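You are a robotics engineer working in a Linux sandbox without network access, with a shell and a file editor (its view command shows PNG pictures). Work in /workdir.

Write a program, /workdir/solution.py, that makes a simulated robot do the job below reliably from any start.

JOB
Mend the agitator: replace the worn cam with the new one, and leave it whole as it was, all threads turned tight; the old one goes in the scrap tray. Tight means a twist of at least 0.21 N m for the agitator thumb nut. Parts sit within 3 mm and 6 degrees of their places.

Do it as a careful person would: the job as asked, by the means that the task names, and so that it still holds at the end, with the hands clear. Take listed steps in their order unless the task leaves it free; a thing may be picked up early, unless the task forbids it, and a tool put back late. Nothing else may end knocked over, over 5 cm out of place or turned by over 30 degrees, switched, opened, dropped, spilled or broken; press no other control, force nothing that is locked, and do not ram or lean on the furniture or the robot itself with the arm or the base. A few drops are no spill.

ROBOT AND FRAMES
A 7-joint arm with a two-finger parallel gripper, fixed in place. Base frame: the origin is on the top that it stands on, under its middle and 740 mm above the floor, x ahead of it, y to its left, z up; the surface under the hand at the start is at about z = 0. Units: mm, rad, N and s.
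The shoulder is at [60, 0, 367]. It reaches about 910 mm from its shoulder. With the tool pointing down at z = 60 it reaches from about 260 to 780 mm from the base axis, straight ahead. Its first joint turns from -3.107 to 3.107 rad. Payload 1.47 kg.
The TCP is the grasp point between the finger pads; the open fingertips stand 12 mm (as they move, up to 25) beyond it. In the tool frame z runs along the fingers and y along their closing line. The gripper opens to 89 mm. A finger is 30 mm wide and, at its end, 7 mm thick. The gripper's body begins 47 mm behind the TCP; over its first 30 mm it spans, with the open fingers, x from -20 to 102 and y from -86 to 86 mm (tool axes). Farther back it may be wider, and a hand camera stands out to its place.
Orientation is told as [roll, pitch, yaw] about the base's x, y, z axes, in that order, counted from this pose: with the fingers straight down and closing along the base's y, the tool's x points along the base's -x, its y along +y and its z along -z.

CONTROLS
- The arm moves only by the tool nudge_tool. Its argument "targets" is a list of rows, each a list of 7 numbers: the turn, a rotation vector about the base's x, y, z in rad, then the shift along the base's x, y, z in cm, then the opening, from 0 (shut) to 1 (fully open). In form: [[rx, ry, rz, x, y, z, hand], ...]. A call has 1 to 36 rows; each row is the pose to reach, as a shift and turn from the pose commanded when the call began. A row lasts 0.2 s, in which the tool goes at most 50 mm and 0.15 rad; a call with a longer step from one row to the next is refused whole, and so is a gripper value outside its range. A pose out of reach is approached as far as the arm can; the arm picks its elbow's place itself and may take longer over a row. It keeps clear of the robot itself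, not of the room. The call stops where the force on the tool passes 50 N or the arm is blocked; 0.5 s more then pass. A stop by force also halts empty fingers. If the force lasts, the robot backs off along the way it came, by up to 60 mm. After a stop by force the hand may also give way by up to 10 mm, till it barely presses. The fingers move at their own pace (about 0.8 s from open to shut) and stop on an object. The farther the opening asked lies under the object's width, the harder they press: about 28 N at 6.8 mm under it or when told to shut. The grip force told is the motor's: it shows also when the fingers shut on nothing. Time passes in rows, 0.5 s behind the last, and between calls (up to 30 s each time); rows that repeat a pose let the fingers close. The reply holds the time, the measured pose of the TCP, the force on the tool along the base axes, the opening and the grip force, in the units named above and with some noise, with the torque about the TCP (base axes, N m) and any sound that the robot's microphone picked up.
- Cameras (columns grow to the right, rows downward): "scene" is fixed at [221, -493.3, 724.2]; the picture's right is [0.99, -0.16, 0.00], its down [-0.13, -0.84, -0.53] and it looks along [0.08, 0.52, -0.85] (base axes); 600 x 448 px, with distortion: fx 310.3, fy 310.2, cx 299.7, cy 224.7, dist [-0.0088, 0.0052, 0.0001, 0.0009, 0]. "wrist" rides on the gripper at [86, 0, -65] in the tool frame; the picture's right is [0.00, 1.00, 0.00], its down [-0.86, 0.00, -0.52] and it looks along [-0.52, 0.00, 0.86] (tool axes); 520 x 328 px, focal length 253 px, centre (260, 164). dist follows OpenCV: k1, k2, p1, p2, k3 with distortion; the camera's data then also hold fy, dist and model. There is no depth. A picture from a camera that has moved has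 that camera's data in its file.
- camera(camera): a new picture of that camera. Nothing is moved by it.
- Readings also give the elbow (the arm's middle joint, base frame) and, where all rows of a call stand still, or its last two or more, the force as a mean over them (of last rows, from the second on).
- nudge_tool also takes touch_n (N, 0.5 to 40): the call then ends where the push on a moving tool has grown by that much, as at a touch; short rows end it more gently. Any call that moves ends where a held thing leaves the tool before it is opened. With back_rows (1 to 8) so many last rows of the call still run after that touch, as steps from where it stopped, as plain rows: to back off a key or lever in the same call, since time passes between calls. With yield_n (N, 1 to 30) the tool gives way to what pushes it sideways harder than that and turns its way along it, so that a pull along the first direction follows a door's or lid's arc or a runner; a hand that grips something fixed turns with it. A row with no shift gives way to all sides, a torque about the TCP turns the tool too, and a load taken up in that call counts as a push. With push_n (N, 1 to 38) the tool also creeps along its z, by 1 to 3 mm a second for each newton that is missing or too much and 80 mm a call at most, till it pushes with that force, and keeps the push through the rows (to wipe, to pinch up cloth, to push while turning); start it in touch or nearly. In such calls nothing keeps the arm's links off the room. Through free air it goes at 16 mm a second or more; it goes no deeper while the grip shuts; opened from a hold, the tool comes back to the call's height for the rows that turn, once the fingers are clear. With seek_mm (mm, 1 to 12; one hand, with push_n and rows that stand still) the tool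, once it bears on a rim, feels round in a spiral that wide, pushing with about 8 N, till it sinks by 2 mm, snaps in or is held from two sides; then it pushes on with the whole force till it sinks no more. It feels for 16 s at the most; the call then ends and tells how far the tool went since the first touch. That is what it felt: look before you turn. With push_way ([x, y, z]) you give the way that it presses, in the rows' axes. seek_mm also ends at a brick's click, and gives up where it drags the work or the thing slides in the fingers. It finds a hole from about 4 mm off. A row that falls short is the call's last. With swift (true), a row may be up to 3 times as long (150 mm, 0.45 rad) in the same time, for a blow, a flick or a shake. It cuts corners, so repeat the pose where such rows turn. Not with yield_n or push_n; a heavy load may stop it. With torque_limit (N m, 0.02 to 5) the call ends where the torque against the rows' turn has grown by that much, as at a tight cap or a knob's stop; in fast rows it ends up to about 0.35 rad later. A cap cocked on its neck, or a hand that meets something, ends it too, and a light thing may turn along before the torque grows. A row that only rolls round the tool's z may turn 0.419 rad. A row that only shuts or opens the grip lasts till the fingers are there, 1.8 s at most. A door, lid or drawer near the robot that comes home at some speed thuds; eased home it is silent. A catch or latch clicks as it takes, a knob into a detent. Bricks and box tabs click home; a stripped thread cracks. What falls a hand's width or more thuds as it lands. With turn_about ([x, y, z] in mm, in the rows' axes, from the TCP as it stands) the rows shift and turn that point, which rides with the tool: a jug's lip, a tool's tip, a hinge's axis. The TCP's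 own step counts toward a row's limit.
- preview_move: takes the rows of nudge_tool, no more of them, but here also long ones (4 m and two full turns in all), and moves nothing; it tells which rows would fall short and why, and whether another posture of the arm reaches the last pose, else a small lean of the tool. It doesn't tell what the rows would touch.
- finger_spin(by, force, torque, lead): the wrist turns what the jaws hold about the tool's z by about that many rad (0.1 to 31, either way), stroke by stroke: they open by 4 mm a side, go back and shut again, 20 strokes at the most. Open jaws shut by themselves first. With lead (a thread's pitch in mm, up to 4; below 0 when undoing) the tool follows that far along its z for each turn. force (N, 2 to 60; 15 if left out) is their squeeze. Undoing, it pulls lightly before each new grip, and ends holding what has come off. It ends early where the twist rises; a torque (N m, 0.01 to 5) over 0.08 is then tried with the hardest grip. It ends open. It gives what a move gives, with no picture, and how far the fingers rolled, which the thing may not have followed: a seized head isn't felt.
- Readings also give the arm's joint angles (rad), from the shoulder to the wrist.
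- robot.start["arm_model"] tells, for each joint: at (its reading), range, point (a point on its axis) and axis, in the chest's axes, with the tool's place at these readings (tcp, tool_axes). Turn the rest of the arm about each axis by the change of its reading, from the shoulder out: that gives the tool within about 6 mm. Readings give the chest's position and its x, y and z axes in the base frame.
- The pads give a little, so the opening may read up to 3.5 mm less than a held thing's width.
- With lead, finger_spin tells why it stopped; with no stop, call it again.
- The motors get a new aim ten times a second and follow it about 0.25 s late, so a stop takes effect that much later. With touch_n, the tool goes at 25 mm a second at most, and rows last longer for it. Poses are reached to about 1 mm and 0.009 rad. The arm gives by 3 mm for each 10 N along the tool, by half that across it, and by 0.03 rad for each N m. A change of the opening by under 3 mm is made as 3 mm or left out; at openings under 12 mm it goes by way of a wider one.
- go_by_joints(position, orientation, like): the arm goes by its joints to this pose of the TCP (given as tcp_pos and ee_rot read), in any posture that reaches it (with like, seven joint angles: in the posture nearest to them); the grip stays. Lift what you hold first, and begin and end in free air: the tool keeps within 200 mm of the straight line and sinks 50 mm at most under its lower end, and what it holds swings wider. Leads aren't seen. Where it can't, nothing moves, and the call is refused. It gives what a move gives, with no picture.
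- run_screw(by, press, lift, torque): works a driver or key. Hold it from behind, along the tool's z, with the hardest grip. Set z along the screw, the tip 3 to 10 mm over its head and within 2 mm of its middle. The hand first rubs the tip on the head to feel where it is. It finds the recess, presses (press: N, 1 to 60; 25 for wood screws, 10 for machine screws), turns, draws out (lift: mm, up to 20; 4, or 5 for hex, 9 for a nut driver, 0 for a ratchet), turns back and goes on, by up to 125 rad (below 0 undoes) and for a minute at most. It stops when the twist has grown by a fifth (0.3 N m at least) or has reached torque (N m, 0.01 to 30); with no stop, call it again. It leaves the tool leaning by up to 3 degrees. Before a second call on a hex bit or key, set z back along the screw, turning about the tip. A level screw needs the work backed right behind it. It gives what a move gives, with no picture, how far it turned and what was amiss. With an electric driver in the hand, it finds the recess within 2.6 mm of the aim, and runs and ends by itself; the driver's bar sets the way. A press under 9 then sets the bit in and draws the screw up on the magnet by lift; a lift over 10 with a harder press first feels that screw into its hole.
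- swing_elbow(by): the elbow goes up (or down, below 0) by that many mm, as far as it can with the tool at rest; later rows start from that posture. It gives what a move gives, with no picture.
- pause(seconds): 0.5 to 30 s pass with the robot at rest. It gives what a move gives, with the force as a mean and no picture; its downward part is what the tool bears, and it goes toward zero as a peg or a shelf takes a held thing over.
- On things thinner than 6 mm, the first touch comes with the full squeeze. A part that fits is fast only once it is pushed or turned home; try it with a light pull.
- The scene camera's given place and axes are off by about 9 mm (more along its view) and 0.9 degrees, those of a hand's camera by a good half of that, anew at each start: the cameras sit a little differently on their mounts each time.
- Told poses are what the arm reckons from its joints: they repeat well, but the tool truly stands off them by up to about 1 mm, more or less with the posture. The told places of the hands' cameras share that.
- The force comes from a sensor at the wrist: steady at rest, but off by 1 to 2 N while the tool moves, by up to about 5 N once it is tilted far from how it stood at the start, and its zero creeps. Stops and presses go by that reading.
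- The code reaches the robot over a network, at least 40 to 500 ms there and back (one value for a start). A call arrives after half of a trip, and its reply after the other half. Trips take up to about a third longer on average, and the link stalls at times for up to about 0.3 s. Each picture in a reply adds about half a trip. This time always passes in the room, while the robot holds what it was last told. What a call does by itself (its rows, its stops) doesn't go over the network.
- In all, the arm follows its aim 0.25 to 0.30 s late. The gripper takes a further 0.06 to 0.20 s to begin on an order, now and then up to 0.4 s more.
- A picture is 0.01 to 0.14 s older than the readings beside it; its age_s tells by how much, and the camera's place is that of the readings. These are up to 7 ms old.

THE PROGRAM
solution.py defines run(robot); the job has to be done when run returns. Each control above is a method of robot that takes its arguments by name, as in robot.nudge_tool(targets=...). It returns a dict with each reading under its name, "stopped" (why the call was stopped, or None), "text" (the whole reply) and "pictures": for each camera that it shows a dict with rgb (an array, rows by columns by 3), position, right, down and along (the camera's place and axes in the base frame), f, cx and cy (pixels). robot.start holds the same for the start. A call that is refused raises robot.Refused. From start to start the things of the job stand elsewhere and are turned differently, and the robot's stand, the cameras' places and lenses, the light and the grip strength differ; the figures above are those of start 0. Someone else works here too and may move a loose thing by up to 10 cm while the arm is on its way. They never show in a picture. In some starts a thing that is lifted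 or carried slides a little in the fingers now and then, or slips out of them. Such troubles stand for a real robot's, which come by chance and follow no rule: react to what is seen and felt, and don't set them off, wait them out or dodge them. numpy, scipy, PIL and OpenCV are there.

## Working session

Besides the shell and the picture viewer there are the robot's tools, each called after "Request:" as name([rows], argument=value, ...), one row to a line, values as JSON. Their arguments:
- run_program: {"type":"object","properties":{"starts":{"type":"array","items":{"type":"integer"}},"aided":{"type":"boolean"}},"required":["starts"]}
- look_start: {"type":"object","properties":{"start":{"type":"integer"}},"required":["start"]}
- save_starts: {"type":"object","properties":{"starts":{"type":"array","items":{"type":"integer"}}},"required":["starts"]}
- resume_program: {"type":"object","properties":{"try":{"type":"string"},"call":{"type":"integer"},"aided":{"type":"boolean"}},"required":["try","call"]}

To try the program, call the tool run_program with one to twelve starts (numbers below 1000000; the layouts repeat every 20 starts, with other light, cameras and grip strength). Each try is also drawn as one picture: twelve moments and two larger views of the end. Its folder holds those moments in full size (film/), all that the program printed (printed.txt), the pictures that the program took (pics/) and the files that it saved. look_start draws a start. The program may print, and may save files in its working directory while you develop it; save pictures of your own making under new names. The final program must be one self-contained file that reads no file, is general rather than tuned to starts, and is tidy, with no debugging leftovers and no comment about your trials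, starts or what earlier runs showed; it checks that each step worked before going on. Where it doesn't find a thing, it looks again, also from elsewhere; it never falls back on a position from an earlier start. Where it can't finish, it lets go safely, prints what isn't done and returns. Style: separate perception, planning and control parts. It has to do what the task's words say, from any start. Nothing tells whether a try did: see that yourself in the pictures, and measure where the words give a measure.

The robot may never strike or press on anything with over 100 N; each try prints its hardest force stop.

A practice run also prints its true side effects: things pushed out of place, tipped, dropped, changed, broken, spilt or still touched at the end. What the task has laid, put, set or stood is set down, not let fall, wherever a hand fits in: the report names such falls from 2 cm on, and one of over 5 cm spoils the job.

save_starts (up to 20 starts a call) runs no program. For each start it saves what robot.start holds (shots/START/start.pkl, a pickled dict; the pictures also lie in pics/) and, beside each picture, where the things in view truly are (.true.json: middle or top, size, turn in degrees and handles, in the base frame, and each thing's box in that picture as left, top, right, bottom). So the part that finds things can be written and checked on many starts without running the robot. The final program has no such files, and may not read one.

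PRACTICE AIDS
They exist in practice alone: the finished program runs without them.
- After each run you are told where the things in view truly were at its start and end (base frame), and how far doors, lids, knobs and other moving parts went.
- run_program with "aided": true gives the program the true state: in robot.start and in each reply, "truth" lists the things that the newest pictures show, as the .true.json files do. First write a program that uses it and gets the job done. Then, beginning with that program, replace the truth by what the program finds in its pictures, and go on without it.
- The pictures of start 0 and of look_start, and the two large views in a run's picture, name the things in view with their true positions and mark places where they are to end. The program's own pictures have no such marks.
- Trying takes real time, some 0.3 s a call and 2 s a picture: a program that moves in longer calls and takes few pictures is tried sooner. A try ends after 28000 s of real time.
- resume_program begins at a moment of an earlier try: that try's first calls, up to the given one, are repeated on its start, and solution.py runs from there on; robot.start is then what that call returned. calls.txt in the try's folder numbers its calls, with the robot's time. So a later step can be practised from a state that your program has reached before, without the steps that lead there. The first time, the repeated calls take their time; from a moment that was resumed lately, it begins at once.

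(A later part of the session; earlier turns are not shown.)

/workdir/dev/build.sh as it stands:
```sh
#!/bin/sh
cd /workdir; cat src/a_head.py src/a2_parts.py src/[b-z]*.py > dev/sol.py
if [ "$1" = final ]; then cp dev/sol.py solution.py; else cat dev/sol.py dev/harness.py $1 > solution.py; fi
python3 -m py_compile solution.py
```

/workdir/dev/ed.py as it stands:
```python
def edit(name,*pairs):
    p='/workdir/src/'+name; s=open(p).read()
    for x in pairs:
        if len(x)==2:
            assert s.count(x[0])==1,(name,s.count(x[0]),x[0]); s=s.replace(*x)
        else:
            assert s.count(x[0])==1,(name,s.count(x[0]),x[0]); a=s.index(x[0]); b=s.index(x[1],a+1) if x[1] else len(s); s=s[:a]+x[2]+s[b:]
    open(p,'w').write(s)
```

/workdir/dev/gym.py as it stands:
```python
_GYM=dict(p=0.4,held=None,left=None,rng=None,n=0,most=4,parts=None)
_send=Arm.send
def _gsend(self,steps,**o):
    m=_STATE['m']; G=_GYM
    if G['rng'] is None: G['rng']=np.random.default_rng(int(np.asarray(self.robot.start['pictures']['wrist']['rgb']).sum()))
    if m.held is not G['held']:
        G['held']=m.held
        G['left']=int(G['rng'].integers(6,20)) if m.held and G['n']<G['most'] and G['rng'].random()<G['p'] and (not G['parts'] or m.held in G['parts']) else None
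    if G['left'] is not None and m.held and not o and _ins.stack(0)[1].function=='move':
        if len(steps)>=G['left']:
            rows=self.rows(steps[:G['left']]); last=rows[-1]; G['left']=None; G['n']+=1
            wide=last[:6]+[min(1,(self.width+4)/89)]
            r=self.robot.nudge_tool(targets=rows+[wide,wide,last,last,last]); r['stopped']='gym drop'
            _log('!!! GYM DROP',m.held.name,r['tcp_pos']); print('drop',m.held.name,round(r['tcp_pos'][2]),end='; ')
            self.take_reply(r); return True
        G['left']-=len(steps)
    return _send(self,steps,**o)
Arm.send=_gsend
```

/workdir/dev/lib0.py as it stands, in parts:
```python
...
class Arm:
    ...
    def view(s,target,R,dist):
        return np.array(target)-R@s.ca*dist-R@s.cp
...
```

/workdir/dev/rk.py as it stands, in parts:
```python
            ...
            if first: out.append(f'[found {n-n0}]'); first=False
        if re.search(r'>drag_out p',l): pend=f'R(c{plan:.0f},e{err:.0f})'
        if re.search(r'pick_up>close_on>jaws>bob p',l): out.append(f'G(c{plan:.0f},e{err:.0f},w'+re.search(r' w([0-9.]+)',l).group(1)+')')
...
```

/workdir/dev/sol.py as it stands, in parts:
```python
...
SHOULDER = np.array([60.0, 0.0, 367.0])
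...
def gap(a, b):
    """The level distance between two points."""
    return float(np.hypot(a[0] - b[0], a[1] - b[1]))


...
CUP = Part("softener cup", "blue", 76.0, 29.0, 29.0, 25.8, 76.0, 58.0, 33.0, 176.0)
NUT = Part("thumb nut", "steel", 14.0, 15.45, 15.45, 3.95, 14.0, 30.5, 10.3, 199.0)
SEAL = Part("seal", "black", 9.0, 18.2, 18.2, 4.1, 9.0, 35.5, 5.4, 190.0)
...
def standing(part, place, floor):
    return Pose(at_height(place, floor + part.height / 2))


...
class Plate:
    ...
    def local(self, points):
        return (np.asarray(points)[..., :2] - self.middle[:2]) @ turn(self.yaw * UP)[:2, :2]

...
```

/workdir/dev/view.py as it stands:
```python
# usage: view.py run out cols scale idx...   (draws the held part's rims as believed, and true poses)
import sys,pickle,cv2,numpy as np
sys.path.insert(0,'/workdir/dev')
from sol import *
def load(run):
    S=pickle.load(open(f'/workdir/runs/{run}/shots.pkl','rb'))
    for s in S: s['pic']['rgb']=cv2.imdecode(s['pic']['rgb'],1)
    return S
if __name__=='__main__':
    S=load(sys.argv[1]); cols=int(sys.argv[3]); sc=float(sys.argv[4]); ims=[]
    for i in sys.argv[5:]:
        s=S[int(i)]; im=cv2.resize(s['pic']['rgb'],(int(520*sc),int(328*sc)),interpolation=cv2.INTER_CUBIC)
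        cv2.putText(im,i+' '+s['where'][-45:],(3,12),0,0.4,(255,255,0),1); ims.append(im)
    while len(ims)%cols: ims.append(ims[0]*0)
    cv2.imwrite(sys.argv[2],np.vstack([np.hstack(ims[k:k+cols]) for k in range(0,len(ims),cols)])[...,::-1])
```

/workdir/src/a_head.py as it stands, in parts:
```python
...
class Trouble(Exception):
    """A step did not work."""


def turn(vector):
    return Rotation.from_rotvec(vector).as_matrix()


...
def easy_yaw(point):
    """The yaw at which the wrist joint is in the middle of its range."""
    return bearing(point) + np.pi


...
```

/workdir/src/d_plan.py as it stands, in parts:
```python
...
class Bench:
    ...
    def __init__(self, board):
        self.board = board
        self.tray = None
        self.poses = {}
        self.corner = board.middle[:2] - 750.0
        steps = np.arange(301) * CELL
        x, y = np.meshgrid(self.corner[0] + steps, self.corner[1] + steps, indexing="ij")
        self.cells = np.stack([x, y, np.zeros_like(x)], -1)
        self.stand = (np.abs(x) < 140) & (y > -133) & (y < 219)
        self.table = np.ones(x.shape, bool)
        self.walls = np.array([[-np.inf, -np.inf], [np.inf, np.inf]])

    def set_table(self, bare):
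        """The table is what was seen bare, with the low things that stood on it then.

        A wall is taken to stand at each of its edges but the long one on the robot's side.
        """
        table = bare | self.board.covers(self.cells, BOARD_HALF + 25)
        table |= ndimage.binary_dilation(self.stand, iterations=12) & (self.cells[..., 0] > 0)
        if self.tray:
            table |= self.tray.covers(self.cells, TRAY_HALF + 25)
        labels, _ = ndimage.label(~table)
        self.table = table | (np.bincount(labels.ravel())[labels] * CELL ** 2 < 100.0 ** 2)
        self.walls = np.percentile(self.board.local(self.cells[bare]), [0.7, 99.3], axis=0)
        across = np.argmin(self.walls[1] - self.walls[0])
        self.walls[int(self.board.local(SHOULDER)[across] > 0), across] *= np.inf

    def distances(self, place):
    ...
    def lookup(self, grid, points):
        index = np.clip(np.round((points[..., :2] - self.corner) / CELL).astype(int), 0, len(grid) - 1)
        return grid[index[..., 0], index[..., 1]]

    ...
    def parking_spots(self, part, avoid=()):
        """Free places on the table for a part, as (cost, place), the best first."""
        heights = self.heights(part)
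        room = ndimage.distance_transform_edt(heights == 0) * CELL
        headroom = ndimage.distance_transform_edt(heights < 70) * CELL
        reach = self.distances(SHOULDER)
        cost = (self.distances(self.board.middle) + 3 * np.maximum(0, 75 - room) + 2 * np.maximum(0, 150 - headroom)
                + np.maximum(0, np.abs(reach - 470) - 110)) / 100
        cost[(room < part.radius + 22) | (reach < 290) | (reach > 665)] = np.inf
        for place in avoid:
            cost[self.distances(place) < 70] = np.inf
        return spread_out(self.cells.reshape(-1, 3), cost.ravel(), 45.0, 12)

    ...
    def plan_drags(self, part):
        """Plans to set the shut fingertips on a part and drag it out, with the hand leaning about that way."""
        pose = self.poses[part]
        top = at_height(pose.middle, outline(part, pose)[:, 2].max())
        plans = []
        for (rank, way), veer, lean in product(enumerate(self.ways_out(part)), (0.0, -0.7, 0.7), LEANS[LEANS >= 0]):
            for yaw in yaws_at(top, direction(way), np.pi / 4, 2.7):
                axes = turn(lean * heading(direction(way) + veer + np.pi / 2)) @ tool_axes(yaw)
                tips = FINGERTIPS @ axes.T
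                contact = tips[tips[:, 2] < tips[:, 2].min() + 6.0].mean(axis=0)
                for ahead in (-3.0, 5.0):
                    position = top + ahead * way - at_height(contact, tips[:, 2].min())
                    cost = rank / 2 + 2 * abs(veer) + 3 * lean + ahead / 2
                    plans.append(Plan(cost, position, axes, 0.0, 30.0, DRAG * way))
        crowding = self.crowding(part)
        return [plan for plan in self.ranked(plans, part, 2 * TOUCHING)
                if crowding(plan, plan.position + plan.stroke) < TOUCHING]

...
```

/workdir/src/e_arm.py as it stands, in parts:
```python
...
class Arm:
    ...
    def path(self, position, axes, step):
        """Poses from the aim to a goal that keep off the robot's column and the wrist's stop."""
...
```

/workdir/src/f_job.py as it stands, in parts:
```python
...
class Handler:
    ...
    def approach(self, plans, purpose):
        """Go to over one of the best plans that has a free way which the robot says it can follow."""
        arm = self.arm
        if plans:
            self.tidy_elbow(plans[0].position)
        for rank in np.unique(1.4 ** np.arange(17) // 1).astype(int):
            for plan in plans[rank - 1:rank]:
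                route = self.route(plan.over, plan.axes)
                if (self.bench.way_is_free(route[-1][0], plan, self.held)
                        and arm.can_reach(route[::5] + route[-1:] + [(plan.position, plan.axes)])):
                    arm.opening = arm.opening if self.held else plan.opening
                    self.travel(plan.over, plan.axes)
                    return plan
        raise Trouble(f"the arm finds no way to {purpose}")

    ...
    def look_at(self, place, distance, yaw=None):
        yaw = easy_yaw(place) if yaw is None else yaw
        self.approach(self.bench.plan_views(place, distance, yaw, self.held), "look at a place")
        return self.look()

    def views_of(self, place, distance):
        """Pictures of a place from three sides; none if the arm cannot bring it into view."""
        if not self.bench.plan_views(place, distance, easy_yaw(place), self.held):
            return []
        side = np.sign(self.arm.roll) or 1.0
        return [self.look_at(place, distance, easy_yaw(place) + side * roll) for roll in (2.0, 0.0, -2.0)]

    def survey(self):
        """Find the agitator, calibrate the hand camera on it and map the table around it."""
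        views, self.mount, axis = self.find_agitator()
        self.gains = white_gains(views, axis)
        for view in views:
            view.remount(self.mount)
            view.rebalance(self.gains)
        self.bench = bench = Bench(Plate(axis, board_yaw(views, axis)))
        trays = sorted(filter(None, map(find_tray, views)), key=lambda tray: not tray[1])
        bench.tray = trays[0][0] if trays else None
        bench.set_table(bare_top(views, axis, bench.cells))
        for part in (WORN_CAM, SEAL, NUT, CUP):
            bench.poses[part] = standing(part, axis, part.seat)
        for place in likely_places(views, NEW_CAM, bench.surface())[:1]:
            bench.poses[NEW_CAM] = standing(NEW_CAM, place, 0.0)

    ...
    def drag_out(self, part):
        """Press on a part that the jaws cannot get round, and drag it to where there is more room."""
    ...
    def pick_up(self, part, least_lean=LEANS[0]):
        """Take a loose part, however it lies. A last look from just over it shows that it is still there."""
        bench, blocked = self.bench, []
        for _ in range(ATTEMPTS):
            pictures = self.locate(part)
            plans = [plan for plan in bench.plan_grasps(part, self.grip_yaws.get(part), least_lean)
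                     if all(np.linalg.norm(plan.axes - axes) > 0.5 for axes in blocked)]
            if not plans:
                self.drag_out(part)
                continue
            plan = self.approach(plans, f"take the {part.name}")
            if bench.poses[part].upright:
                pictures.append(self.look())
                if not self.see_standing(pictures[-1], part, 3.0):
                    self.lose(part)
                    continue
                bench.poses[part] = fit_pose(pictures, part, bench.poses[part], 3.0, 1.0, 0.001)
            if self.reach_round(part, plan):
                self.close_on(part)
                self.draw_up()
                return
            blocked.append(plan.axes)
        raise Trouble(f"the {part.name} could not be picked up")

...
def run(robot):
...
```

Request:
run_program(starts=[160,163,166,167], aided=true)

```text
start 160: the program ran to its end; ended at 1972 s after 1248 calls; force stops 0; side effects: none; picture: runs/041_start160/film.png
truly, at the start (base frame, mm): agitator base middle [318.0, -160.0, 86.0], turned -90.0 degrees; agitator auger middle [318.0, -160.0, 131.0], turned -90.0 degrees; new cam middle [342.0, -390.0, 17.0], turned 63.0 degrees; softener cup middle [318.0, -160.0, 214.0], turned -90.0 degrees; scrap top [231.0, 85.0, 4.0], turned -97.0 degrees
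truly, at the end (base frame, mm): agitator base middle [318.0, -160.0, 86.0], turned -90.0 degrees; agitator auger middle [317.0, -160.0, 131.0], turned -90.0 degrees; agitator seal middle [388.0, 25.0, 5.0], turned -45.0 degrees; softener cup middle [517.0, -105.0, 38.0], turned -73.0 degrees; scrap top [231.0, 85.0, 4.0], turned -97.0 degrees; scrap tray middle [231.0, 85.0, 15.0], turned -97.0 degrees
thum ok; thum ok; thum ok; seal ok; seal ok; seal ok;

start 163: the program ran to its end; ended at 2036 s after 1100 calls; force stops 0; side effects: none; picture: runs/041_start163/film.png
truly, at the start (base frame, mm): agitator base middle [490.0, -268.0, 86.0], turned -180.0 degrees; agitator auger middle [490.0, -268.0, 131.0], turned -180.0 degrees; new cam middle [309.0, -202.0, 17.0], turned -31.0 degrees; softener cup middle [490.0, -268.0, 214.0], turned -180.0 degrees; scrap top [755.0, -163.0, 4.0], turned 161.0 degrees
truly, at the end (base frame, mm): agitator base middle [490.0, -269.0, 86.0], turned 179.0 degrees; agitator auger middle [489.0, -269.0, 131.0], turned 179.0 degrees; new cam middle [309.0, -202.0, 17.0], turned -31.0 degrees; agitator seal middle [210.0, -278.0, 5.0], turned -38.0 degrees; agitator thumb nut middle [302.0, -299.0, 7.0], turned 21.0 degrees; softener cup middle [492.0, -73.0, 38.0], turned -157.0 degrees; worn cam middle [490.0, -269.0, 173.0], turned 179.0 degrees; scrap top [755.0, -163.0, 4.0], turned 161.0 degrees; leaflet middle [250.0, -528.0, 133.0], turned 174.0 degrees
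thum ok; thum ok; thum ok; seal ok; seal ok; seal ok;

start 166: the program ran to its end; ended at 1901 s after 1226 calls; force stops 0; side effects: none; picture: runs/041_start166/film.png
truly, at the start (base frame, mm): agitator base middle [409.0, 41.0, 86.0], turned -45.0 degrees; agitator auger middle [409.0, 41.0, 131.0], turned -45.0 degrees; new cam middle [546.0, -171.0, 17.0], turned -2.0 degrees; softener cup middle [409.0, 41.0, 214.0], turned -45.0 degrees; scrap top [255.0, 326.0, 4.0], turned -58.0 degrees; scrap tray middle [255.0, 326.0, 15.0], turned -58.0 degrees
truly, at the end (base frame, mm): agitator base middle [408.0, 41.0, 86.0], turned -49.0 degrees; agitator auger middle [408.0, 41.0, 131.0], turned -50.0 degrees; new cam middle [546.0, -171.0, 17.0], turned -2.0 degrees; agitator seal middle [713.0, 135.0, 7.0], turned -108.0 degrees; agitator thumb nut middle [569.0, -75.0, 7.0], turned 137.0 degrees; softener cup middle [524.0, 200.0, 38.0], turned -28.0 degrees; worn cam middle [409.0, 41.0, 173.0], turned -50.0 degrees; scrap top [255.0, 326.0, 4.0], turned -58.0 degrees; leaflet middle [837.0, -48.0, 133.0], turned -64.0 degrees
thum ok; thum ok; thum ok; seal ok; seal FAIL the arm finds no way to get at the seal

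start 167: the program ran to its end; ended at 1511 s after 838 calls; force stops 0; side effects: none; picture: runs/041_start167/film.png
truly, at the start (base frame, mm): agitator base middle [460.0, 318.0, 86.0], turned 0.0 degrees; agitator auger middle [460.0, 318.0, 131.0], turned 0.0 degrees; new cam middle [692.0, 188.0, 17.0], turned -18.0 degrees; softener cup middle [460.0, 318.0, 214.0], turned 0.0 degrees; scrap top [126.0, 343.0, 4.0], turned 0.0 degrees
truly, at the end (base frame, mm): agitator base middle [460.0, 318.0, 86.0], turned 2.0 degrees; agitator auger middle [460.0, 318.0, 131.0], turned 2.0 degrees; new cam middle [692.0, 188.0, 17.0], turned -18.0 degrees; agitator seal middle [349.0, 507.0, 5.0], turned -138.0 degrees; agitator thumb nut middle [275.0, 388.0, 7.0], turned -12.0 degrees; softener cup middle [456.0, 122.0, 38.0], turned -35.0 degrees; worn cam middle [460.0, 318.0, 173.0], turned 2.0 degrees; scrap top [126.0, 343.0, 4.0], turned 0.0 degrees; scrap tray middle [126.0, 343.0, 15.0], turned 0.0 degrees
thum ok; thum ok; thum ok; seal ok; seal ok; seal ok;
```

```bash
cd /workdir && python3 dev/rk.py 041 | cut -c1-330; grep -h ">drag_out>push p" runs/041*/log.txt | sed -E 's/.* p\[/[/; s/ Mz.*//' | head -12
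```

```text
== 041_start160
thum [found 45] G(c124,e1,w30.8) G(c-3,e1,w30.5)
thum [found 41] !way G(c121,e1,w30.5) G(c-3,e1,w30.5)
thum [found 39] G(c228,e2,w31.1) G(c-3,e2,w30.8)
seal [found 39] !way G(c108,e1,w35.6) G(c-2,e1,w36.1)
seal [found 41] !['the', 'seal', 'could', 'not'] G(c275,e1,w8.7) G(c4,e1,w36.4) G(c-3,e1,w36.4)
seal [found 37] G(c4,e2,w36.4) G(c-3,e2,w36.4)
== 041_start163
thum [found 42] G(c8,e1,w30.7) G(c-3,e1,w30.7)
thum [found 42] G(c12,e1,w32.0) G(c-2,e1,w31.7)
thum !way [found 105] G(c223,e0,w30.7) G(c-3,e0,w30.4)
seal [found 41] G(c230,e1,w36.5) G(c-2,e1,w36.5)
seal [found 43] G(c8,e2,w36.8) G(c-2,e2,w36.8)
seal [found 42] G(c114,e1,w36.0) G(c-2,e1,w36.5)
== 041_start166
thum [found 38] G(c141,e2,w30.4) G(c-2,e2,w30.4)
thum [found 137] G(c12,e1,w31.4) G(c-3,e1,w31.4)
thum [found 332] G(c125,e1,w30.7) G(c-3,e1,w30.7)
seal [found 38] G(c11,e3,w33.7) G(c-2,e3,w36.3)
seal [found 40] G(c13,e1,w36.3) !['a', 'part', 'slipped', 'out'] !way !way !way !way !way !way
== 041_start167
thum [found 39] G(c10,e1,w31.5) G(c-3,e1,w31.9)
thum [found 42] G(c6,e0,w31.2) G(c-2,e0,w31.2)
thum [found 40] G(c111,e1,w30.4) G(c-3,e1,w30.4)
seal [found 42] G(c119,e1,w35.5) G(c-3,e1,w35.1)
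seal [found 38] G(c130,e1,w36.5) G(c-2,e1,w36.5)
seal [found 42] G(c5,e1,w36.5) G(c-3,e1,w36.5)
[396.5, -200.7, 65.2] y-3.136 F[-2.0, 0.9, 8.5]
[430.1, -200.6, 44.3] y-3.136 F[-4.9, 1.8, 9.0]
[397.6, -210.6, 62.4] y1.134 F[1.1, -1.7, 5.9]
[430.7, -200.2, 51.1] y1.136 F[0.1, 0.4, 2.8]
[405.3, -207.1, 61.3] y1.115 F[-1.1, -0.3, 8.4]
[439.8, -197.9, 49.5] y1.115 F[0.2, -1.0, 4.9]
[281.4, -248.2, 51.9] y2.88 F[-1.0, 0.3, 6.2]
[271.8, -282.0, 34.9] y2.882 F[-1.1, 1.4, 4.2]
[292.6, -256.6, 51.7] y-2.878 F[-1.9, 0.7, 8.7]
[301.7, -288.9, 35.0] y-2.878 F[-1.6, 3.7, 8.2]
[283.9, -252.6, 51.2] y-3.138 F[-2.4, 0.8, 10.1]
[284.1, -285.8, 34.7] y-3.136 F[-1.0, 5.3, 9.1]
```

```bash
cd /workdir && sed -i "s/re.search(r'>drag_out p',l)/re.search(r'>drag_out>push p',l)/" dev/rk.py && python3 dev/rk.py 041 | sed -E 's/ G\([^)]*\)//g; s/\[found [0-9]+\] //; s/,e[0-9]+//g' | cut -c1-200 | tr '\n' '|'; echo; grep -h ">drag_out>push p" runs/041*/log.txt | sed -E 's/.* F\[//; s/\].*//' | awk -F, '{h=sqrt($1*$1+$2*$2); if(h>m)m=h; if($3>z)z=$3} END{print "max side",m,"max down",z}'; cd dev; python3 - <<'E'
from view import *
S=load('041_start166'); n=len(S)
print(n)
import subprocess; subprocess.run(['python3','view.py','041_start166','/tmp/v.png','3','0.9']+[str(n-k) for k in (3,2,1)])
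E
```

```text
== 041_start160|thum [found 45]|thum R(c14)5 R(c11)10 !way R(c10)6|thum [found 39]|seal R(c13)8 !way R(c8)4 R(c8)3 R(c7)4|seal R(c19)12 R(c128)2 R(c15)1 R(c15)1 R(c16)1 !['the', 'seal', 'could', 'not'] R(c15)1 R(c16)1 R(c14)19|seal R(c10)3 R(c10)10|== 041_start163|thum R(c10)14 R(c4)31|thum R(c7)1 R(c8)7 R(c8)4 R(c8)54|thum !way [found 105]|seal R(c11)3 R(c11)1|seal R(c11)1 R(c11)3 R(c10)16|seal [found 42]|== 041_start166|thum R(c6)33|thum R(c8)33|thum [found 332]|seal R(c16)31|seal R(c17)11 R(c8)22 !['a', 'part', 'slipped', 'out'] !way !way R(c23)1 !way !way !way !way|== 041_start167|thum R(c8)17|thum R(c7)3 R(c7)5|thum R(c8)33|seal R(c18)15|seal R(c12)27|seal [found 42]|
max side 10.538 max down  11.3
168
```

View /tmp/v.png

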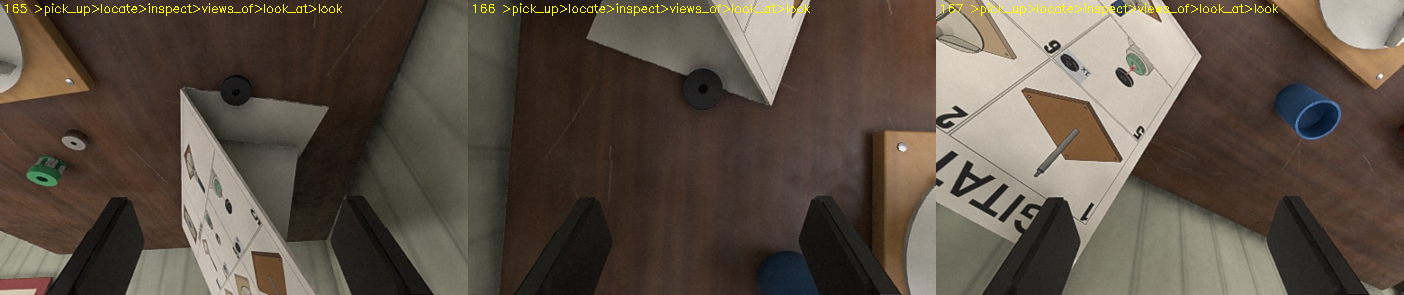

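```bash
cd /workdir && python3 - <<'E'
import sys; sys.path.insert(0,'dev')
from ed import edit
edit('d_plan.py',
("for ahead in (-3.0, 5.0):","for ahead in (-3.0, 5.0, 12.0):"),
("""        self.walls = np.array([[-np.inf, -np.inf], [np.inf, np.inf]])
""","""        self.walls = np.array([[-np.inf, -np.inf], [np.inf, np.inf]])
        self.to_brink = np.full(x.shape, np.inf)   # how far each cell is from the table's open edge
"""),
("""        self.walls[int(self.board.local(SHOULDER)[across] > 0), across] *= np.inf
""","""        brink = int(self.board.local(SHOULDER)[across] > 0), across
        self.to_brink = np.abs(self.board.local(self.cells)[..., across] - self.walls[brink])
        self.walls[brink] *= np.inf
"""),
("""                + np.maximum(0, np.abs(reach - 470) - 110)) / 100
""","""                + np.maximum(0, np.abs(reach - 470) - 110) + 0.7 * np.maximum(0, 330 - self.to_brink)) / 100
"""))
E
dev/build.sh dev/gym.py && cd dev && python3 - <<'E'
from t_rake2 import *
for r in ('040_start160','040_start162','040_start163','040_start164','040_start166','040_start167'):
    b=load(r); w=b.walls.copy(); b.set_table(b.table&~b.stand); 
    for p in (CUP,NUT,SEAL): b.poses.pop(p,None)
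    o=[]
    for p in (CUP,NUT,SEAL):
        c,s=b.parking_spots(p)[0]; b.poses[p]=standing(p,s,0); o.append(f'{gap(s,b.board.middle):.0f}/{b.lookup(b.to_brink,s):.0f}')
    print(r,f'{b.lookup(b.to_brink,b.board.middle):.0f}',o)
E
```

```text
040_start160 420 ['198/610', '201/355', '198/490']
040_start162 420 ['204/505', '204/315', '198/230']
040_start163 505 ['198/315', '192/535', '227/315']
040_start164 431 ['197/371', '195/619', '197/244']
040_start166 421 ['197/453', '197/615', '225/608']
040_start167 470 ['198/540', '198/280', '198/280']
```

Request:
run_program(starts=[181,182,183,184,185,188,189,191,193,194,197,198], aided=true)

```text
start 181: the program ran to its end; ended at 1191 s after 704 calls; force stops 0; side effects: none; picture: runs/042_start181/film.png
truly, at the start (base frame, mm): agitator base middle [268.0, 490.0, 86.0], turned -90.0 degrees; agitator auger middle [268.0, 490.0, 131.0], turned -90.0 degrees; new cam middle [287.0, 322.0, 17.0], turned -179.0 degrees; softener cup middle [268.0, 490.0, 214.0], turned -90.0 degrees; scrap top [118.0, 713.0, 4.0], turned -61.0 degrees; leaflet middle [465.0, 61.0, 133.0], turned -95.0 degrees
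truly, at the end (base frame, mm): agitator base middle [268.0, 490.0, 86.0], turned -90.0 degrees; agitator auger middle [268.0, 491.0, 131.0], turned -90.0 degrees; softener cup middle [268.0, 491.0, 214.0], turned -90.0 degrees; worn cam middle [127.0, 699.0, 21.0], turned -97.0 degrees; scrap top [118.0, 713.0, 4.0], turned -61.0 degrees; scrap tray middle [118.0, 713.0, 15.0], turned -61.0 degrees
drop softener cup 146; drop thumb nut 256; drop softener cup 262; drop softener cup 302; The agitator is mended.

start 182: the program ran to its end; ended at 1241 s after 723 calls; force stops 0; side effects: none; picture: runs/042_start182/film.png
truly, at the start (base frame, mm): agitator base middle [318.0, -560.0, 86.0], turned -90.0 degrees; agitator auger middle [318.0, -560.0, 131.0], turned -90.0 degrees; new cam middle [232.0, -766.0, 17.0], turned -20.0 degrees; softener cup middle [318.0, -560.0, 214.0], turned -90.0 degrees; scrap top [279.0, -259.0, 4.0], turned -55.0 degrees
truly, at the end (base frame, mm): agitator base middle [319.0, -560.0, 86.0], turned -90.0 degrees; agitator auger middle [318.0, -560.0, 131.0], turned -90.0 degrees; softener cup middle [318.0, -560.0, 214.0], turned -90.0 degrees; worn cam middle [281.0, -259.0, 21.0], turned -31.0 degrees; scrap top [279.0, -259.0, 4.0], turned -55.0 degrees
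drop new cam 117; drop new cam 170; drop seal 258; drop thumb nut 256; The agitator is mended.

start 183: the program ran to its end; ended at 989 s after 549 calls; force stops 0; side effects: none; picture: runs/042_start183/film.png
truly, at the start (base frame, mm): agitator base middle [490.0, -268.0, 86.0], turned -180.0 degrees; agitator auger middle [490.0, -268.0, 131.0], turned -180.0 degrees; new cam middle [309.0, -202.0, 17.0], turned -31.0 degrees; softener cup middle [490.0, -268.0, 214.0], turned -180.0 degrees; scrap top [755.0, -163.0, 4.0], turned 161.0 degrees
truly, at the end (base frame, mm): agitator base middle [490.0, -268.0, 86.0], turned -180.0 degrees; agitator auger middle [490.0, -268.0, 131.0], turned 180.0 degrees; softener cup middle [490.0, -268.0, 214.0], turned 180.0 degrees; worn cam middle [741.0, -159.0, 21.0], turned -103.0 degrees; scrap top [755.0, -163.0, 4.0], turned 161.0 degrees; leaflet middle [250.0, -528.0, 133.0], turned 174.0 degrees
drop seal 258; drop seal 265; The agitator is mended.

start 184: the program ran to its end; ended at 1117 s after 672 calls; force stops 0; side effects: none; picture: runs/042_start184/film.png
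truly, at the start (base frame, mm): agitator base middle [465.0, 15.0, 86.0], turned -135.0 degrees; agitator auger middle [465.0, 15.0, 131.0], turned -135.0 degrees; new cam middle [309.0, -147.0, 17.0], turned -114.0 degrees; softener cup middle [465.0, 15.0, 214.0], turned -135.0 degrees; scrap top [720.0, 259.0, 4.0], turned -111.0 degrees; leaflet middle [487.0, -413.0, 133.0], turned -125.0 degrees
truly, at the end (base frame, mm): agitator base middle [465.0, 16.0, 86.0], turned -135.0 degrees; agitator auger middle [466.0, 16.0, 131.0], turned -135.0 degrees; softener cup middle [466.0, 16.0, 214.0], turned -134.0 degrees; worn cam middle [723.0, 258.0, 21.0], turned 164.0 degrees; scrap top [721.0, 259.0, 4.0], turned -110.0 degrees
drop new cam 255; drop seal 151; The agitator is mended.

start 185: the program ran to its end; ended at 1574 s after 914 calls; force stops 0; side effects: none; picture: runs/042_start185/film.png
truly, at the start (base frame, mm): agitator base middle [460.0, 318.0, 86.0], turned 0.0 degrees; agitator auger middle [460.0, 318.0, 131.0], turned 0.0 degrees; new cam middle [711.0, 167.0, 17.0], turned -67.0 degrees; softener cup middle [460.0, 318.0, 214.0], turned 0.0 degrees; scrap top [222.0, 393.0, 4.0], turned 35.0 degrees
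truly, at the end (base frame, mm): agitator base middle [460.0, 318.0, 86.0], turned 0.0 degrees; agitator auger middle [459.0, 318.0, 131.0], turned 0.0 degrees; new cam middle [1120.0, 414.0, 17.0], turned -130.0 degrees; agitator seal middle [516.0, 128.0, 5.0], turned -21.0 degrees; agitator thumb nut middle [275.0, 269.0, 7.0], turned 106.0 degrees; softener cup middle [351.0, 508.0, 38.0], turned 22.0 degrees; worn cam middle [221.0, 392.0, 21.0], turned 49.0 degrees; scrap top [222.0, 393.0, 4.0], turned 35.0 degrees
drop new cam 276; drop new cam 275; Stopped: the new cam was not found. Not done: fit the new cam; put the seal back; tighten the thumb nut; press the softener cup home.

start 188: the program ran to its end; ended at 1203 s after 661 calls; force stops 0; side effects: none; picture: runs/042_start188/film.png
truly, at the start (base frame, mm): agitator base middle [536.0, 228.0, 86.0], turned -135.0 degrees; agitator auger middle [536.0, 228.0, 131.0], turned -135.0 degrees; new cam middle [324.0, 144.0, 17.0], turned -36.0 degrees; softener cup middle [536.0, 228.0, 214.0], turned -135.0 degrees; scrap top [624.0, 494.0, 4.0], turned -171.0 degrees
truly, at the end (base frame, mm): agitator base middle [536.0, 228.0, 86.0], turned -135.0 degrees; agitator auger middle [537.0, 228.0, 131.0], turned -135.0 degrees; softener cup middle [537.0, 228.0, 214.0], turned -136.0 degrees; worn cam middle [613.0, 479.0, 21.0], turned -103.0 degrees; scrap top [624.0, 494.0, 4.0], turned -171.0 degrees; scrap tray middle [624.0, 494.0, 15.0], turned -171.0 degrees
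drop seal 254; drop seal 256; drop seal 240; drop seal 265; The agitator is mended.

start 189: the program ran to its end; ended at 1205 s after 727 calls; force stops 0; side effects: none; picture: runs/042_start189/film.png
truly, at the start (base frame, mm): agitator base middle [510.0, 268.0, 86.0], turned 0.0 degrees; agitator auger middle [510.0, 268.0, 131.0], turned 0.0 degrees; new cam middle [795.0, 69.0, 17.0], turned -61.0 degrees; softener cup middle [510.0, 268.0, 214.0], turned 0.0 degrees; scrap top [266.0, 173.0, 4.0], turned 23.0 degrees; scrap tray middle [266.0, 173.0, 15.0], turned 23.0 degrees
truly, at the end (base frame, mm): agitator base middle [510.0, 268.0, 86.0], turned 0.0 degrees; agitator auger middle [510.0, 267.0, 131.0], turned 0.0 degrees; new cam middle [795.0, 69.0, 17.0], turned -61.0 degrees; agitator seal middle [510.0, 268.0, 195.0], turned 0.0 degrees; agitator thumb nut middle [510.0, 268.0, 206.0], turned 0.0 degrees; worn cam middle [510.0, 268.0, 173.0], turned 0.0 degrees; scrap top [266.0, 173.0, 4.0], turned 23.0 degrees
drop softener cup 298; Stopped: the softener cup was not found. Not done: take off the softener cup; take off the thumb nut; take off the seal; put the worn cam in the scrap tray; fit the new cam; put the seal back; tighten the thumb nut; press the softener cup home.

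start 191: the program ran to its end; ended at 1232 s after 704 calls; force stops 0; side effects: ag nut was dropped, not set down; picture: runs/042_start191/film.png
truly, at the start (base frame, mm): agitator base middle [338.0, -30.0, 86.0], turned -45.0 degrees; agitator auger middle [338.0, -30.0, 131.0], turned -45.0 degrees; new cam middle [387.0, -265.0, 17.0], turned -69.0 degrees; softener cup middle [338.0, -30.0, 214.0], turned -45.0 degrees; scrap top [171.0, 247.0, 4.0], turned -66.0 degrees
truly, at the end (base frame, mm): agitator base middle [338.0, -30.0, 86.0], turned -45.0 degrees; agitator auger middle [338.0, -30.0, 131.0], turned -44.0 degrees; softener cup middle [338.0, -30.0, 214.0], turned -46.0 degrees; worn cam middle [169.0, 277.0, 21.0], turned 32.0 degrees; scrap top [171.0, 247.0, 4.0], turned -66.0 degrees
drop thumb nut 257; drop thumb nut 220; drop thumb nut 257; drop thumb nut 256; The agitator is mended.

start 193: the program ran to its end; ended at 1082 s after 696 calls; force stops 0; side effects: none; picture: runs/042_start193/film.png
truly, at the start (base frame, mm): agitator base middle [440.0, -318.0, 86.0], turned -180.0 degrees; agitator auger middle [440.0, -318.0, 131.0], turned -180.0 degrees; new cam middle [229.0, -246.0, 17.0], turned -20.0 degrees; softener cup middle [440.0, -318.0, 214.0], turned -180.0 degrees; scrap top [744.0, -176.0, 4.0], turned -168.0 degrees
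truly, at the end (base frame, mm): 
drop worn cam 274; drop worn cam 131; drop seal 257; The agitator is mended.

start 194: the program ran to its end; ended at 1221 s after 696 calls; force stops 0; side effects: none; picture: runs/042_start194/film.png
truly, at the start (base frame, mm): agitator base middle [409.0, 41.0, 86.0], turned -45.0 degrees; agitator auger middle [409.0, 41.0, 131.0], turned -45.0 degrees; new cam middle [601.0, -175.0, 17.0], turned -74.0 degrees; softener cup middle [409.0, 41.0, 214.0], turned -45.0 degrees; scrap top [315.0, 271.0, 4.0], turned -63.0 degrees; scrap tray middle [315.0, 271.0, 15.0], turned -63.0 degrees
truly, at the end (base frame, mm): agitator base middle [409.0, 41.0, 86.0], turned -45.0 degrees; agitator auger middle [410.0, 41.0, 131.0], turned -45.0 degrees; softener cup middle [410.0, 41.0, 214.0], turned -36.0 degrees; worn cam middle [315.0, 269.0, 21.0], turned 10.0 degrees; scrap top [315.0, 271.0, 4.0], turned -63.0 degrees; scrap tray middle [315.0, 271.0, 15.0], turned -63.0 degrees
drop seal 72; drop new cam 274; drop new cam 265; drop seal 255; The agitator is mended.

start 197: the program ran to its end; ended at 1962 s after 1064 calls; force stops 0; side effects: ag worn on the floor; ag worn was dropped, not set down; picture: runs/042_start197/film.png
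truly, at the start (base frame, mm): agitator base middle [610.0, 168.0, 86.0], turned 0.0 degrees; agitator auger middle [610.0, 168.0, 131.0], turned 0.0 degrees; new cam middle [739.0, -50.0, 17.0], turned -166.0 degrees; softener cup middle [610.0, 168.0, 214.0], turned 0.0 degrees; scrap top [362.0, 62.0, 4.0], turned -9.0 degrees
truly, at the end (base frame, mm): agitator base middle [610.0, 168.0, 86.0], turned 0.0 degrees; agitator auger middle [610.0, 168.0, 131.0], turned 0.0 degrees; new cam middle [739.0, -50.0, 17.0], turned -166.0 degrees; agitator seal middle [556.0, -22.0, 5.0], turned -3.0 degrees; agitator thumb nut middle [521.0, 354.0, 7.0], turned 75.0 degrees; softener cup middle [415.0, 199.0, 38.0], turned 12.0 degrees; scrap top [362.0, 62.0, 4.0], turned -9.0 degrees
drop worn cam 274; Stopped: the worn cam was not found. Not done: put the worn cam in the scrap tray; fit the new cam; put the seal back; tighten the thumb nut; press the softener cup home.

start 198: the program ran to its end; ended at 1233 s after 836 calls; force stops 0; side effects: none; picture: runs/042_start198/film.png
truly, at the start (base frame, mm): agitator base middle [318.0, -160.0, 86.0], turned -90.0 degrees; agitator auger middle [318.0, -160.0, 131.0], turned -90.0 degrees; new cam middle [226.0, -436.0, 17.0], turned 51.0 degrees; softener cup middle [318.0, -160.0, 214.0], turned -90.0 degrees; scrap top [389.0, 196.0, 4.0], turned -88.0 degrees
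truly, at the end (base frame, mm): 
drop seal 182; drop new cam 276; drop new cam 276; Stopped: the arm finds no way to look at a place. Not done: fit the new cam; put the seal back; tighten the thumb nut; press the softener cup home.
```

```bash
cd /workdir; cp keep/solution_037.py solution.py; ls runs/042_start198; for s in 198 189; do echo "== $s"; grep -E "GYM DROP|TROUBLE" runs/042_start$s/log.txt | cut -c1-150 | tail -9; done; grep -E "= (find_anyhow|likely_places) new cam" runs/042_start198/log.txt | tail -7 | sed -E 's/ +/ /g' | cut -c1-200;  grep -E "fall short" runs/042_start198/log.txt | tail -3 | cut -c1-260; tail -3 runs/042_start198/log.txt | cut -c1-200; grep -E "= find_anyhow softener" runs/042_start189/log.txt | head -8 | sed -E 's/ +/ /g' | cut -c1-160
```

```text
bench.pkl
calls.txt
film
film.png
log.txt
map.png
pics
printed.txt
shots.pkl
solution.py
== 198
!!! GYM DROP new cam [318.8, -160.1, 275.8]
!!! TROUBLE Trouble a part slipped out of the fingers slide_on>hold_over_shaft>travel>fly>move>_gsend>take_reply
!!! GYM DROP new cam [307.8, -229.9, 275.6]
!!! TROUBLE Trouble a part slipped out of the fingers slide_on>hold_over_shaft>travel>fly>move>_gsend>take_reply
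!!! TROUBLE Trouble the arm finds no way to get at the new cam slide_on>fetch>pick_up>drag_out>approach
!!! TROUBLE Trouble the new cam was not found slide_on>fetch>pick_up>locate>search
!!! TROUBLE Trouble the arm finds no way to look at a place locate>search>inspect>views_of>look_at>approach
!!! TROUBLE Trouble the arm finds no way to look at a place locate>search>inspect>views_of>look_at>approach
!!! TROUBLE Trouble the arm finds no way to look at a place 
== 189
!!! GYM DROP softener cup [478.4, 279.9, 297.7]
!!! TROUBLE Trouble a part slipped out of the fingers remove>park>set_down>approach>travel>fly>move>_gsend>take_reply
!!! TROUBLE Trouble the softener cup was not found locate>search
!!! TROUBLE Trouble the softener cup was not found locate>search
!!! TROUBLE Trouble the softener cup was not found locate>search
!!! TROUBLE Trouble the softener cup was not found locate>search
!!! TROUBLE Trouble the softener cup was not found locate>search
!!! TROUBLE Trouble the softener cup was not found 
 = likely_places new cam ([383.07 204.81 55. ], [393.07 -5.19 17. ], [ 508.07 -155.19 93. ], [ 548.07 -210.19 17. ]) | TRUE [-77.0, -832.0, 21.0] y105.0 t87 2.5s 
 = find_anyhow new cam (0.000, [400.88 -17.04 -3.13] ax[-0.61 0.63 0.48]) | TRUE [-77.0, -832.0, 21.0] y105.0 t87 1.3s 
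 = find_anyhow new cam (0.000, [ 555.04 -222.14 -3.7 ] ax[-0.6 0.64 0.48]) | TRUE [-77.0, -832.0, 21.0] y105.0 t87 1.4s 
 = likely_places new cam ([ 83.07 224.81 17. ], [213.07 529.81 17. ], [423.07 -10.19 17. ], [393.07 199.81 55. ]) 2.6s 
 = find_anyhow new cam (0.000, [ 90.76 212.68 -3.25] ax[-0.63 0.62 0.48]) 0.7s 
 = find_anyhow new cam (0.000, [220.05 518.09 -2.06] ax[-0.63 0.62 0.47]) 0.7s 
 = find_anyhow new cam (0.000, [430.34 -22.75 -3.45] ax[-0.64 0.57 0.51]) 1.3s 
#831 PREVIEW locate>search>inspect>views_of>look_at>approach>can_reach would fall short: row 13, 14, 15, 16, 17 (row 13: joint 7 at its end (1 is at the shoulder); short by 37.0 mm and 3.002 rad; another posture of the arm reaches the last pose)
#832 PREVIEW locate>search>inspect>views_of>look_at>approach>can_reach would fall short: row 10, 11, 12, 13, 14, 15 (row 10: joint 7 at its end (1 is at the shoulder); short by 36.0 mm and 2.566 rad; another posture of the arm reaches the last pose)
#833 PREVIEW locate>search>inspect>views_of>look_at>approach>can_reach would fall short: row 11, 12, 13, 14, 15, 16 (row 11: joint 7 at its end (1 is at the shoulder); short by 34.0 mm and 2.688 rad; another posture of the arm reaches the last pose)
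#834 t1230.2 clear_hand>wait p[513.9, 185.0, 490.5] y-0.871 F[0.3, -0.2, -0.5] Mz-0.01 w88.7/0.1 q3 0.257 q7 -1.871 
#835 t1231.3 clear_hand>jaws>bob>_gsend p[513.9, 185.0, 490.5] y-0.871 F[0.4, -0.2, -0.5] Mz-0.01 w88.7/0.2 q3 0.257 q7 -1.871 
#836 t1232.6 clear_hand>rise>move>_gsend p[513.8, 185.7, 541.4] y-0.871 F[0.2, -0.5, -0.5] Mz-0.01 w88.7/0.0 q3 0.264 q7 -1.859 
 = find_anyhow softener cup (0.000, [730.16 133.21 10.05] ax[-0.6 0.64 0.48]) | TRUE [39.0, 182.0, 29.0] y-96.0 t90 2.1s 
 = find_anyhow softener cup (0.137, [ 71.81 218.7 67.86] ax[ 0.58 -0.61 -0.54]) | TRUE [39.0, 182.0, 29.0] y-96.0 t90 0.7s 
 = find_anyhow softener cup (0.000, [760.29 213.24 9.96] ax[-0.6 0.65 0.48]) | TRUE [39.0, 182.0, 29.0] y-96.0 t90 2.0s 
 = find_anyhow softener cup (0.000, [431. 456.97 9.52] ax[-0.61 0.59 0.53]) | TRUE [39.0, 182.0, 29.0] y-96.0 t90 0.7s 
 = find_anyhow softener cup (0.000, [574.78 37.33 10.2 ] ax[-0.6 0.65 0.47]) | TRUE [39.0, 182.0, 29.0] y-96.0 t90 1.4s 
 = find_anyhow softener cup (0.000, [460.29 310.85 54.27] ax[-0.59 0.63 0.5 ]) | TRUE [39.0, 182.0, 29.0] y-96.0 t90 1.6s 
 = find_anyhow softener cup (0.000, [514.76 -87.79 10.1 ] ax[-0.62 0.62 0.48]) | TRUE [39.0, 182.0, 29.0] y-96.0 t90 0.6s 
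 = find_anyhow softener cup (0.000, [-140.21 222.34 10.3 ] ax[-0.6 0.61 0.51]) | TRUE [39.0, 182.0, 29.0] y-96.0 t90 0.6s 
```

View /workdir/runs/042_start189/film.png

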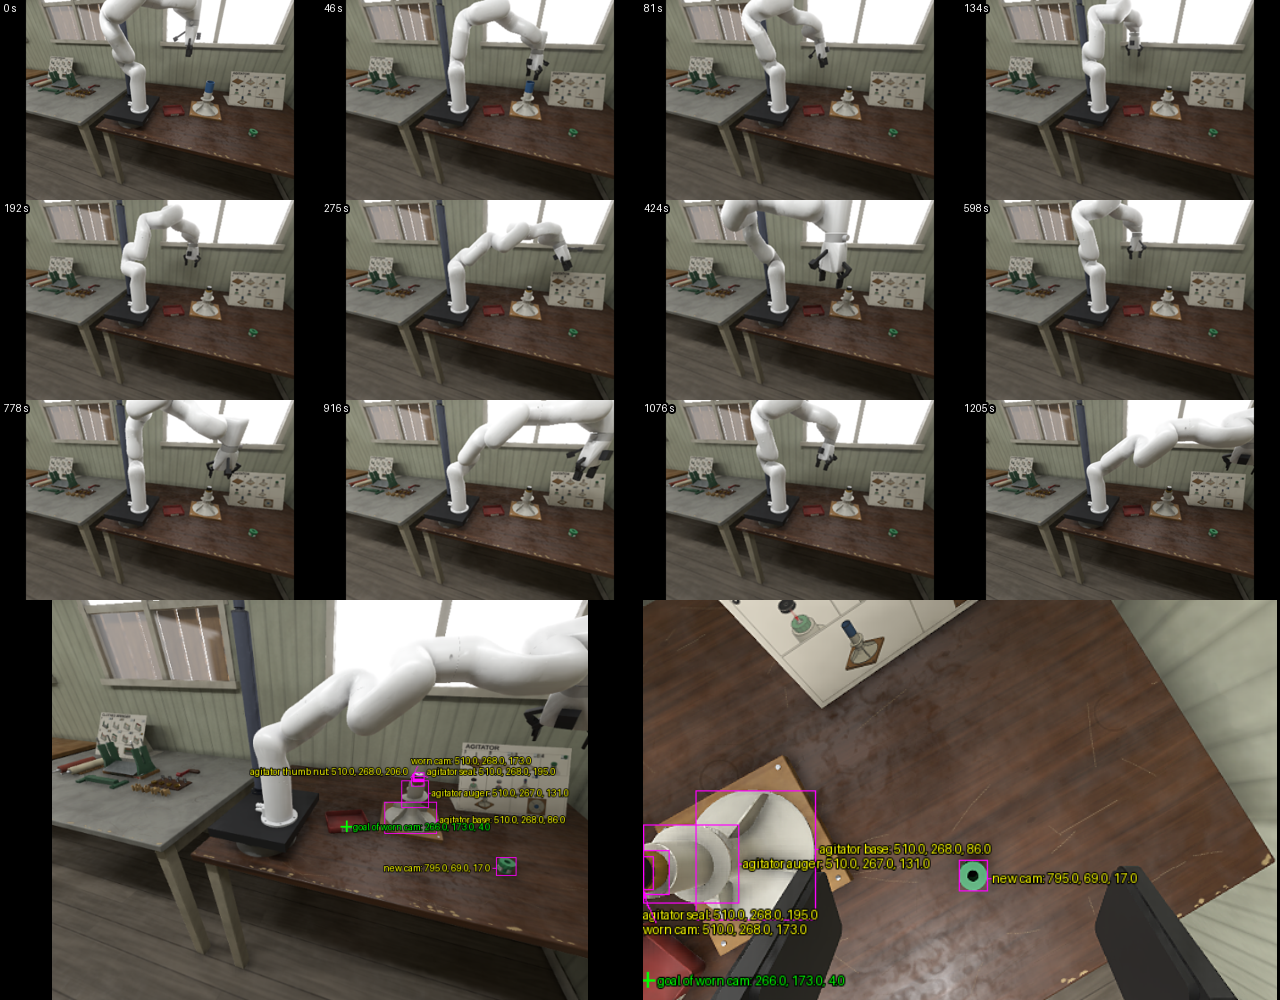

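```bash
cd /workdir && grep -E "GYM DROP|TROUBLE|thud|let_go>jaws|clear_hand>jaws|drag_out>push" runs/042_start191/log.txt | sed -E 's/ y[-0-9.]+ F/ F/; s/ Mz[-0-9.]+//; s/ q3.*q7 [-0-9.]+//' | cut -c1-150; grep -c "drag_out>push" runs/042*/log.txt | tr '\n' ' '; python3 - <<'E'
import sys; sys.path.insert(0,'dev')
from ed import edit
edit('a_head.py',('''    """A step did not work."""
''','''    """A step did not work."""


class NoWay(Trouble):
    """The arm cannot get to where it is needed."""
'''))
edit('f_job.py',('raise Trouble(f"the arm finds no way to {purpose}")','raise NoWay(f"the arm finds no way to {purpose}")'),
("    def views_of(self, place, distance):","    def survey(self):",'''    def views_of(self, place, distance):
        """Pictures of a place from three sides, as far as the arm can bring it into view."""
        side = np.sign(self.arm.roll) or 1.0
        pictures = []
        for roll in (2.0, 0.0, -2.0):
            with suppress(NoWay):
                pictures.append(self.look_at(place, distance, easy_yaw(place) + side * roll))
        return pictures

'''),
("""            if not plans:
                self.drag_out(part)
                continue
            plan = self.approach(plans, f"take the {part.name}")
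""","""            try:
                plan = self.approach(plans, f"take the {part.name}")
            except NoWay:
                self.drag_out(part)
                blocked.clear()
                continue
"""))
E
dev/build.sh final; awk 'length>120' solution.py; diff keep/solution_037.py solution.py | grep -c '^[<>]'
```

```text
#42 t75.1 remove>park>set_down>let_go>jaws>bob>_gsend p[454.7, -191.0, 64.7] F[-0.3, -0.1, 0.1] w69.3/0.0 
#134 t289.5 remove>park>set_down>let_go>jaws>bob>_gsend p[453.9, 130.0, 28.1] F[0.4, 0.0, 0.2] w42.0/0.1 
#154 t320.7 remove>park>set_down>let_go>jaws>bob>_gsend p[338.5, 204.8, 27.0] F[0.6, -0.1, 0.1] w47.2/0.1 
#181 t363.4 scrap_worn_cam>set_down>let_go>jaws>bob>_gsend p[169.3, 278.2, 52.0] F[0.5, -0.2, 0.1] w54.0/0.1 
#230 t437.6 slide_on>let_go>jaws>bob>_gsend p[336.5, -29.1, 203.2] F[0.5, -0.1, 0.1] w54.0/0.0 
#322 t574.7 slide_on>let_go>jaws>bob>_gsend p[338.7, -29.8, 220.4] F[0.6, -0.3, -0.2] w47.7/0.0 
#347 t608.2 screw_nut>start_nut>hold_over_shaft>travel>fly>move>_gsend p[376.3, 24.4, 256.6] F[0.9, -0.4, -0.1] w18.9/0.1  heard: thud
!!! GYM DROP thumb nut [376.3, 24.4, 256.6]
!!! TROUBLE Trouble a part slipped out of the fingers screw_nut>start_nut>hold_over_shaft>travel>fly>move>_gsend>take_reply
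#349 t612.2 clear_hand>jaws>bob>_gsend p[376.3, 24.4, 256.6] F[0.7, -0.6, -0.2] w30.9/0.1 
#415 t716.2 screw_nut>start_nut>fetch>park>set_down>let_go>jaws>bob>_gsend p[458.3, 131.3, 30.2] F[0.6, -0.5, -0.6] w44.1/0.1 
#437 t742.2 screw_nut>start_nut>hold_over_shaft>travel>fly>move>_gsend p[453.2, 130.2, 219.6] F[0.8, -0.4, -0.5] w18.9/0.0  heard: thud
!!! GYM DROP thumb nut [453.2, 130.2, 219.6]
!!! TROUBLE Trouble a part slipped out of the fingers screw_nut>start_nut>hold_over_shaft>travel>fly>move>_gsend>take_reply
#439 t746.2 clear_hand>jaws>bob>_gsend p[453.2, 130.2, 219.5] F[0.9, -0.5, -0.5] w30.9/0.2 
#489 t822.9 screw_nut>start_nut>hold_over_shaft>travel>fly>move>_gsend p[408.2, 66.5, 256.8] F[1.0, -0.4, -0.7] w18.9/0.0  heard: thud
!!! GYM DROP thumb nut [408.2, 66.5, 256.8]
!!! TROUBLE Trouble a part slipped out of the fingers screw_nut>start_nut>hold_over_shaft>travel>fly>move>_gsend>take_reply
#491 t826.9 clear_hand>jaws>bob>_gsend p[408.2, 66.5, 256.8] F[1.1, -0.4, -0.6] w30.4/0.0 
#547 t913.6 screw_nut>start_nut>hold_over_shaft>travel>fly>move>_gsend p[385.8, 147.6, 255.7] F[1.3, -0.4, -0.9] w18.1/0.1  heard: thud
!!! GYM DROP thumb nut [385.8, 147.6, 255.7]
!!! TROUBLE Trouble a part slipped out of the fingers screw_nut>start_nut>hold_over_shaft>travel>fly>move>_gsend>take_reply
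#549 t917.7 clear_hand>jaws>bob>_gsend p[385.8, 147.6, 255.6] F[1.4, -0.4, -0.8] w30.0/0.0 
#687 t1205.2 snap_cup>slide_on>let_go>jaws>bob>_gsend p[339.2, -29.7, 240.9] F[0.8, -0.1, -0.7] w69.3/0.2 
runs/042_start181/log.txt:0 runs/042_start182/log.txt:0 runs/042_start183/log.txt:0 runs/042_start184/log.txt:0 runs/042_start185/log.txt:0 runs/042_start188/log.txt:0 runs/042_start189/log.txt:0 runs/042_start191/log.txt:0 runs/042_start193/log.txt:0 runs/042_start194/log.txt:0 runs/042_start197/log.txt:2 runs/042_start198/log.txt:0 133
```

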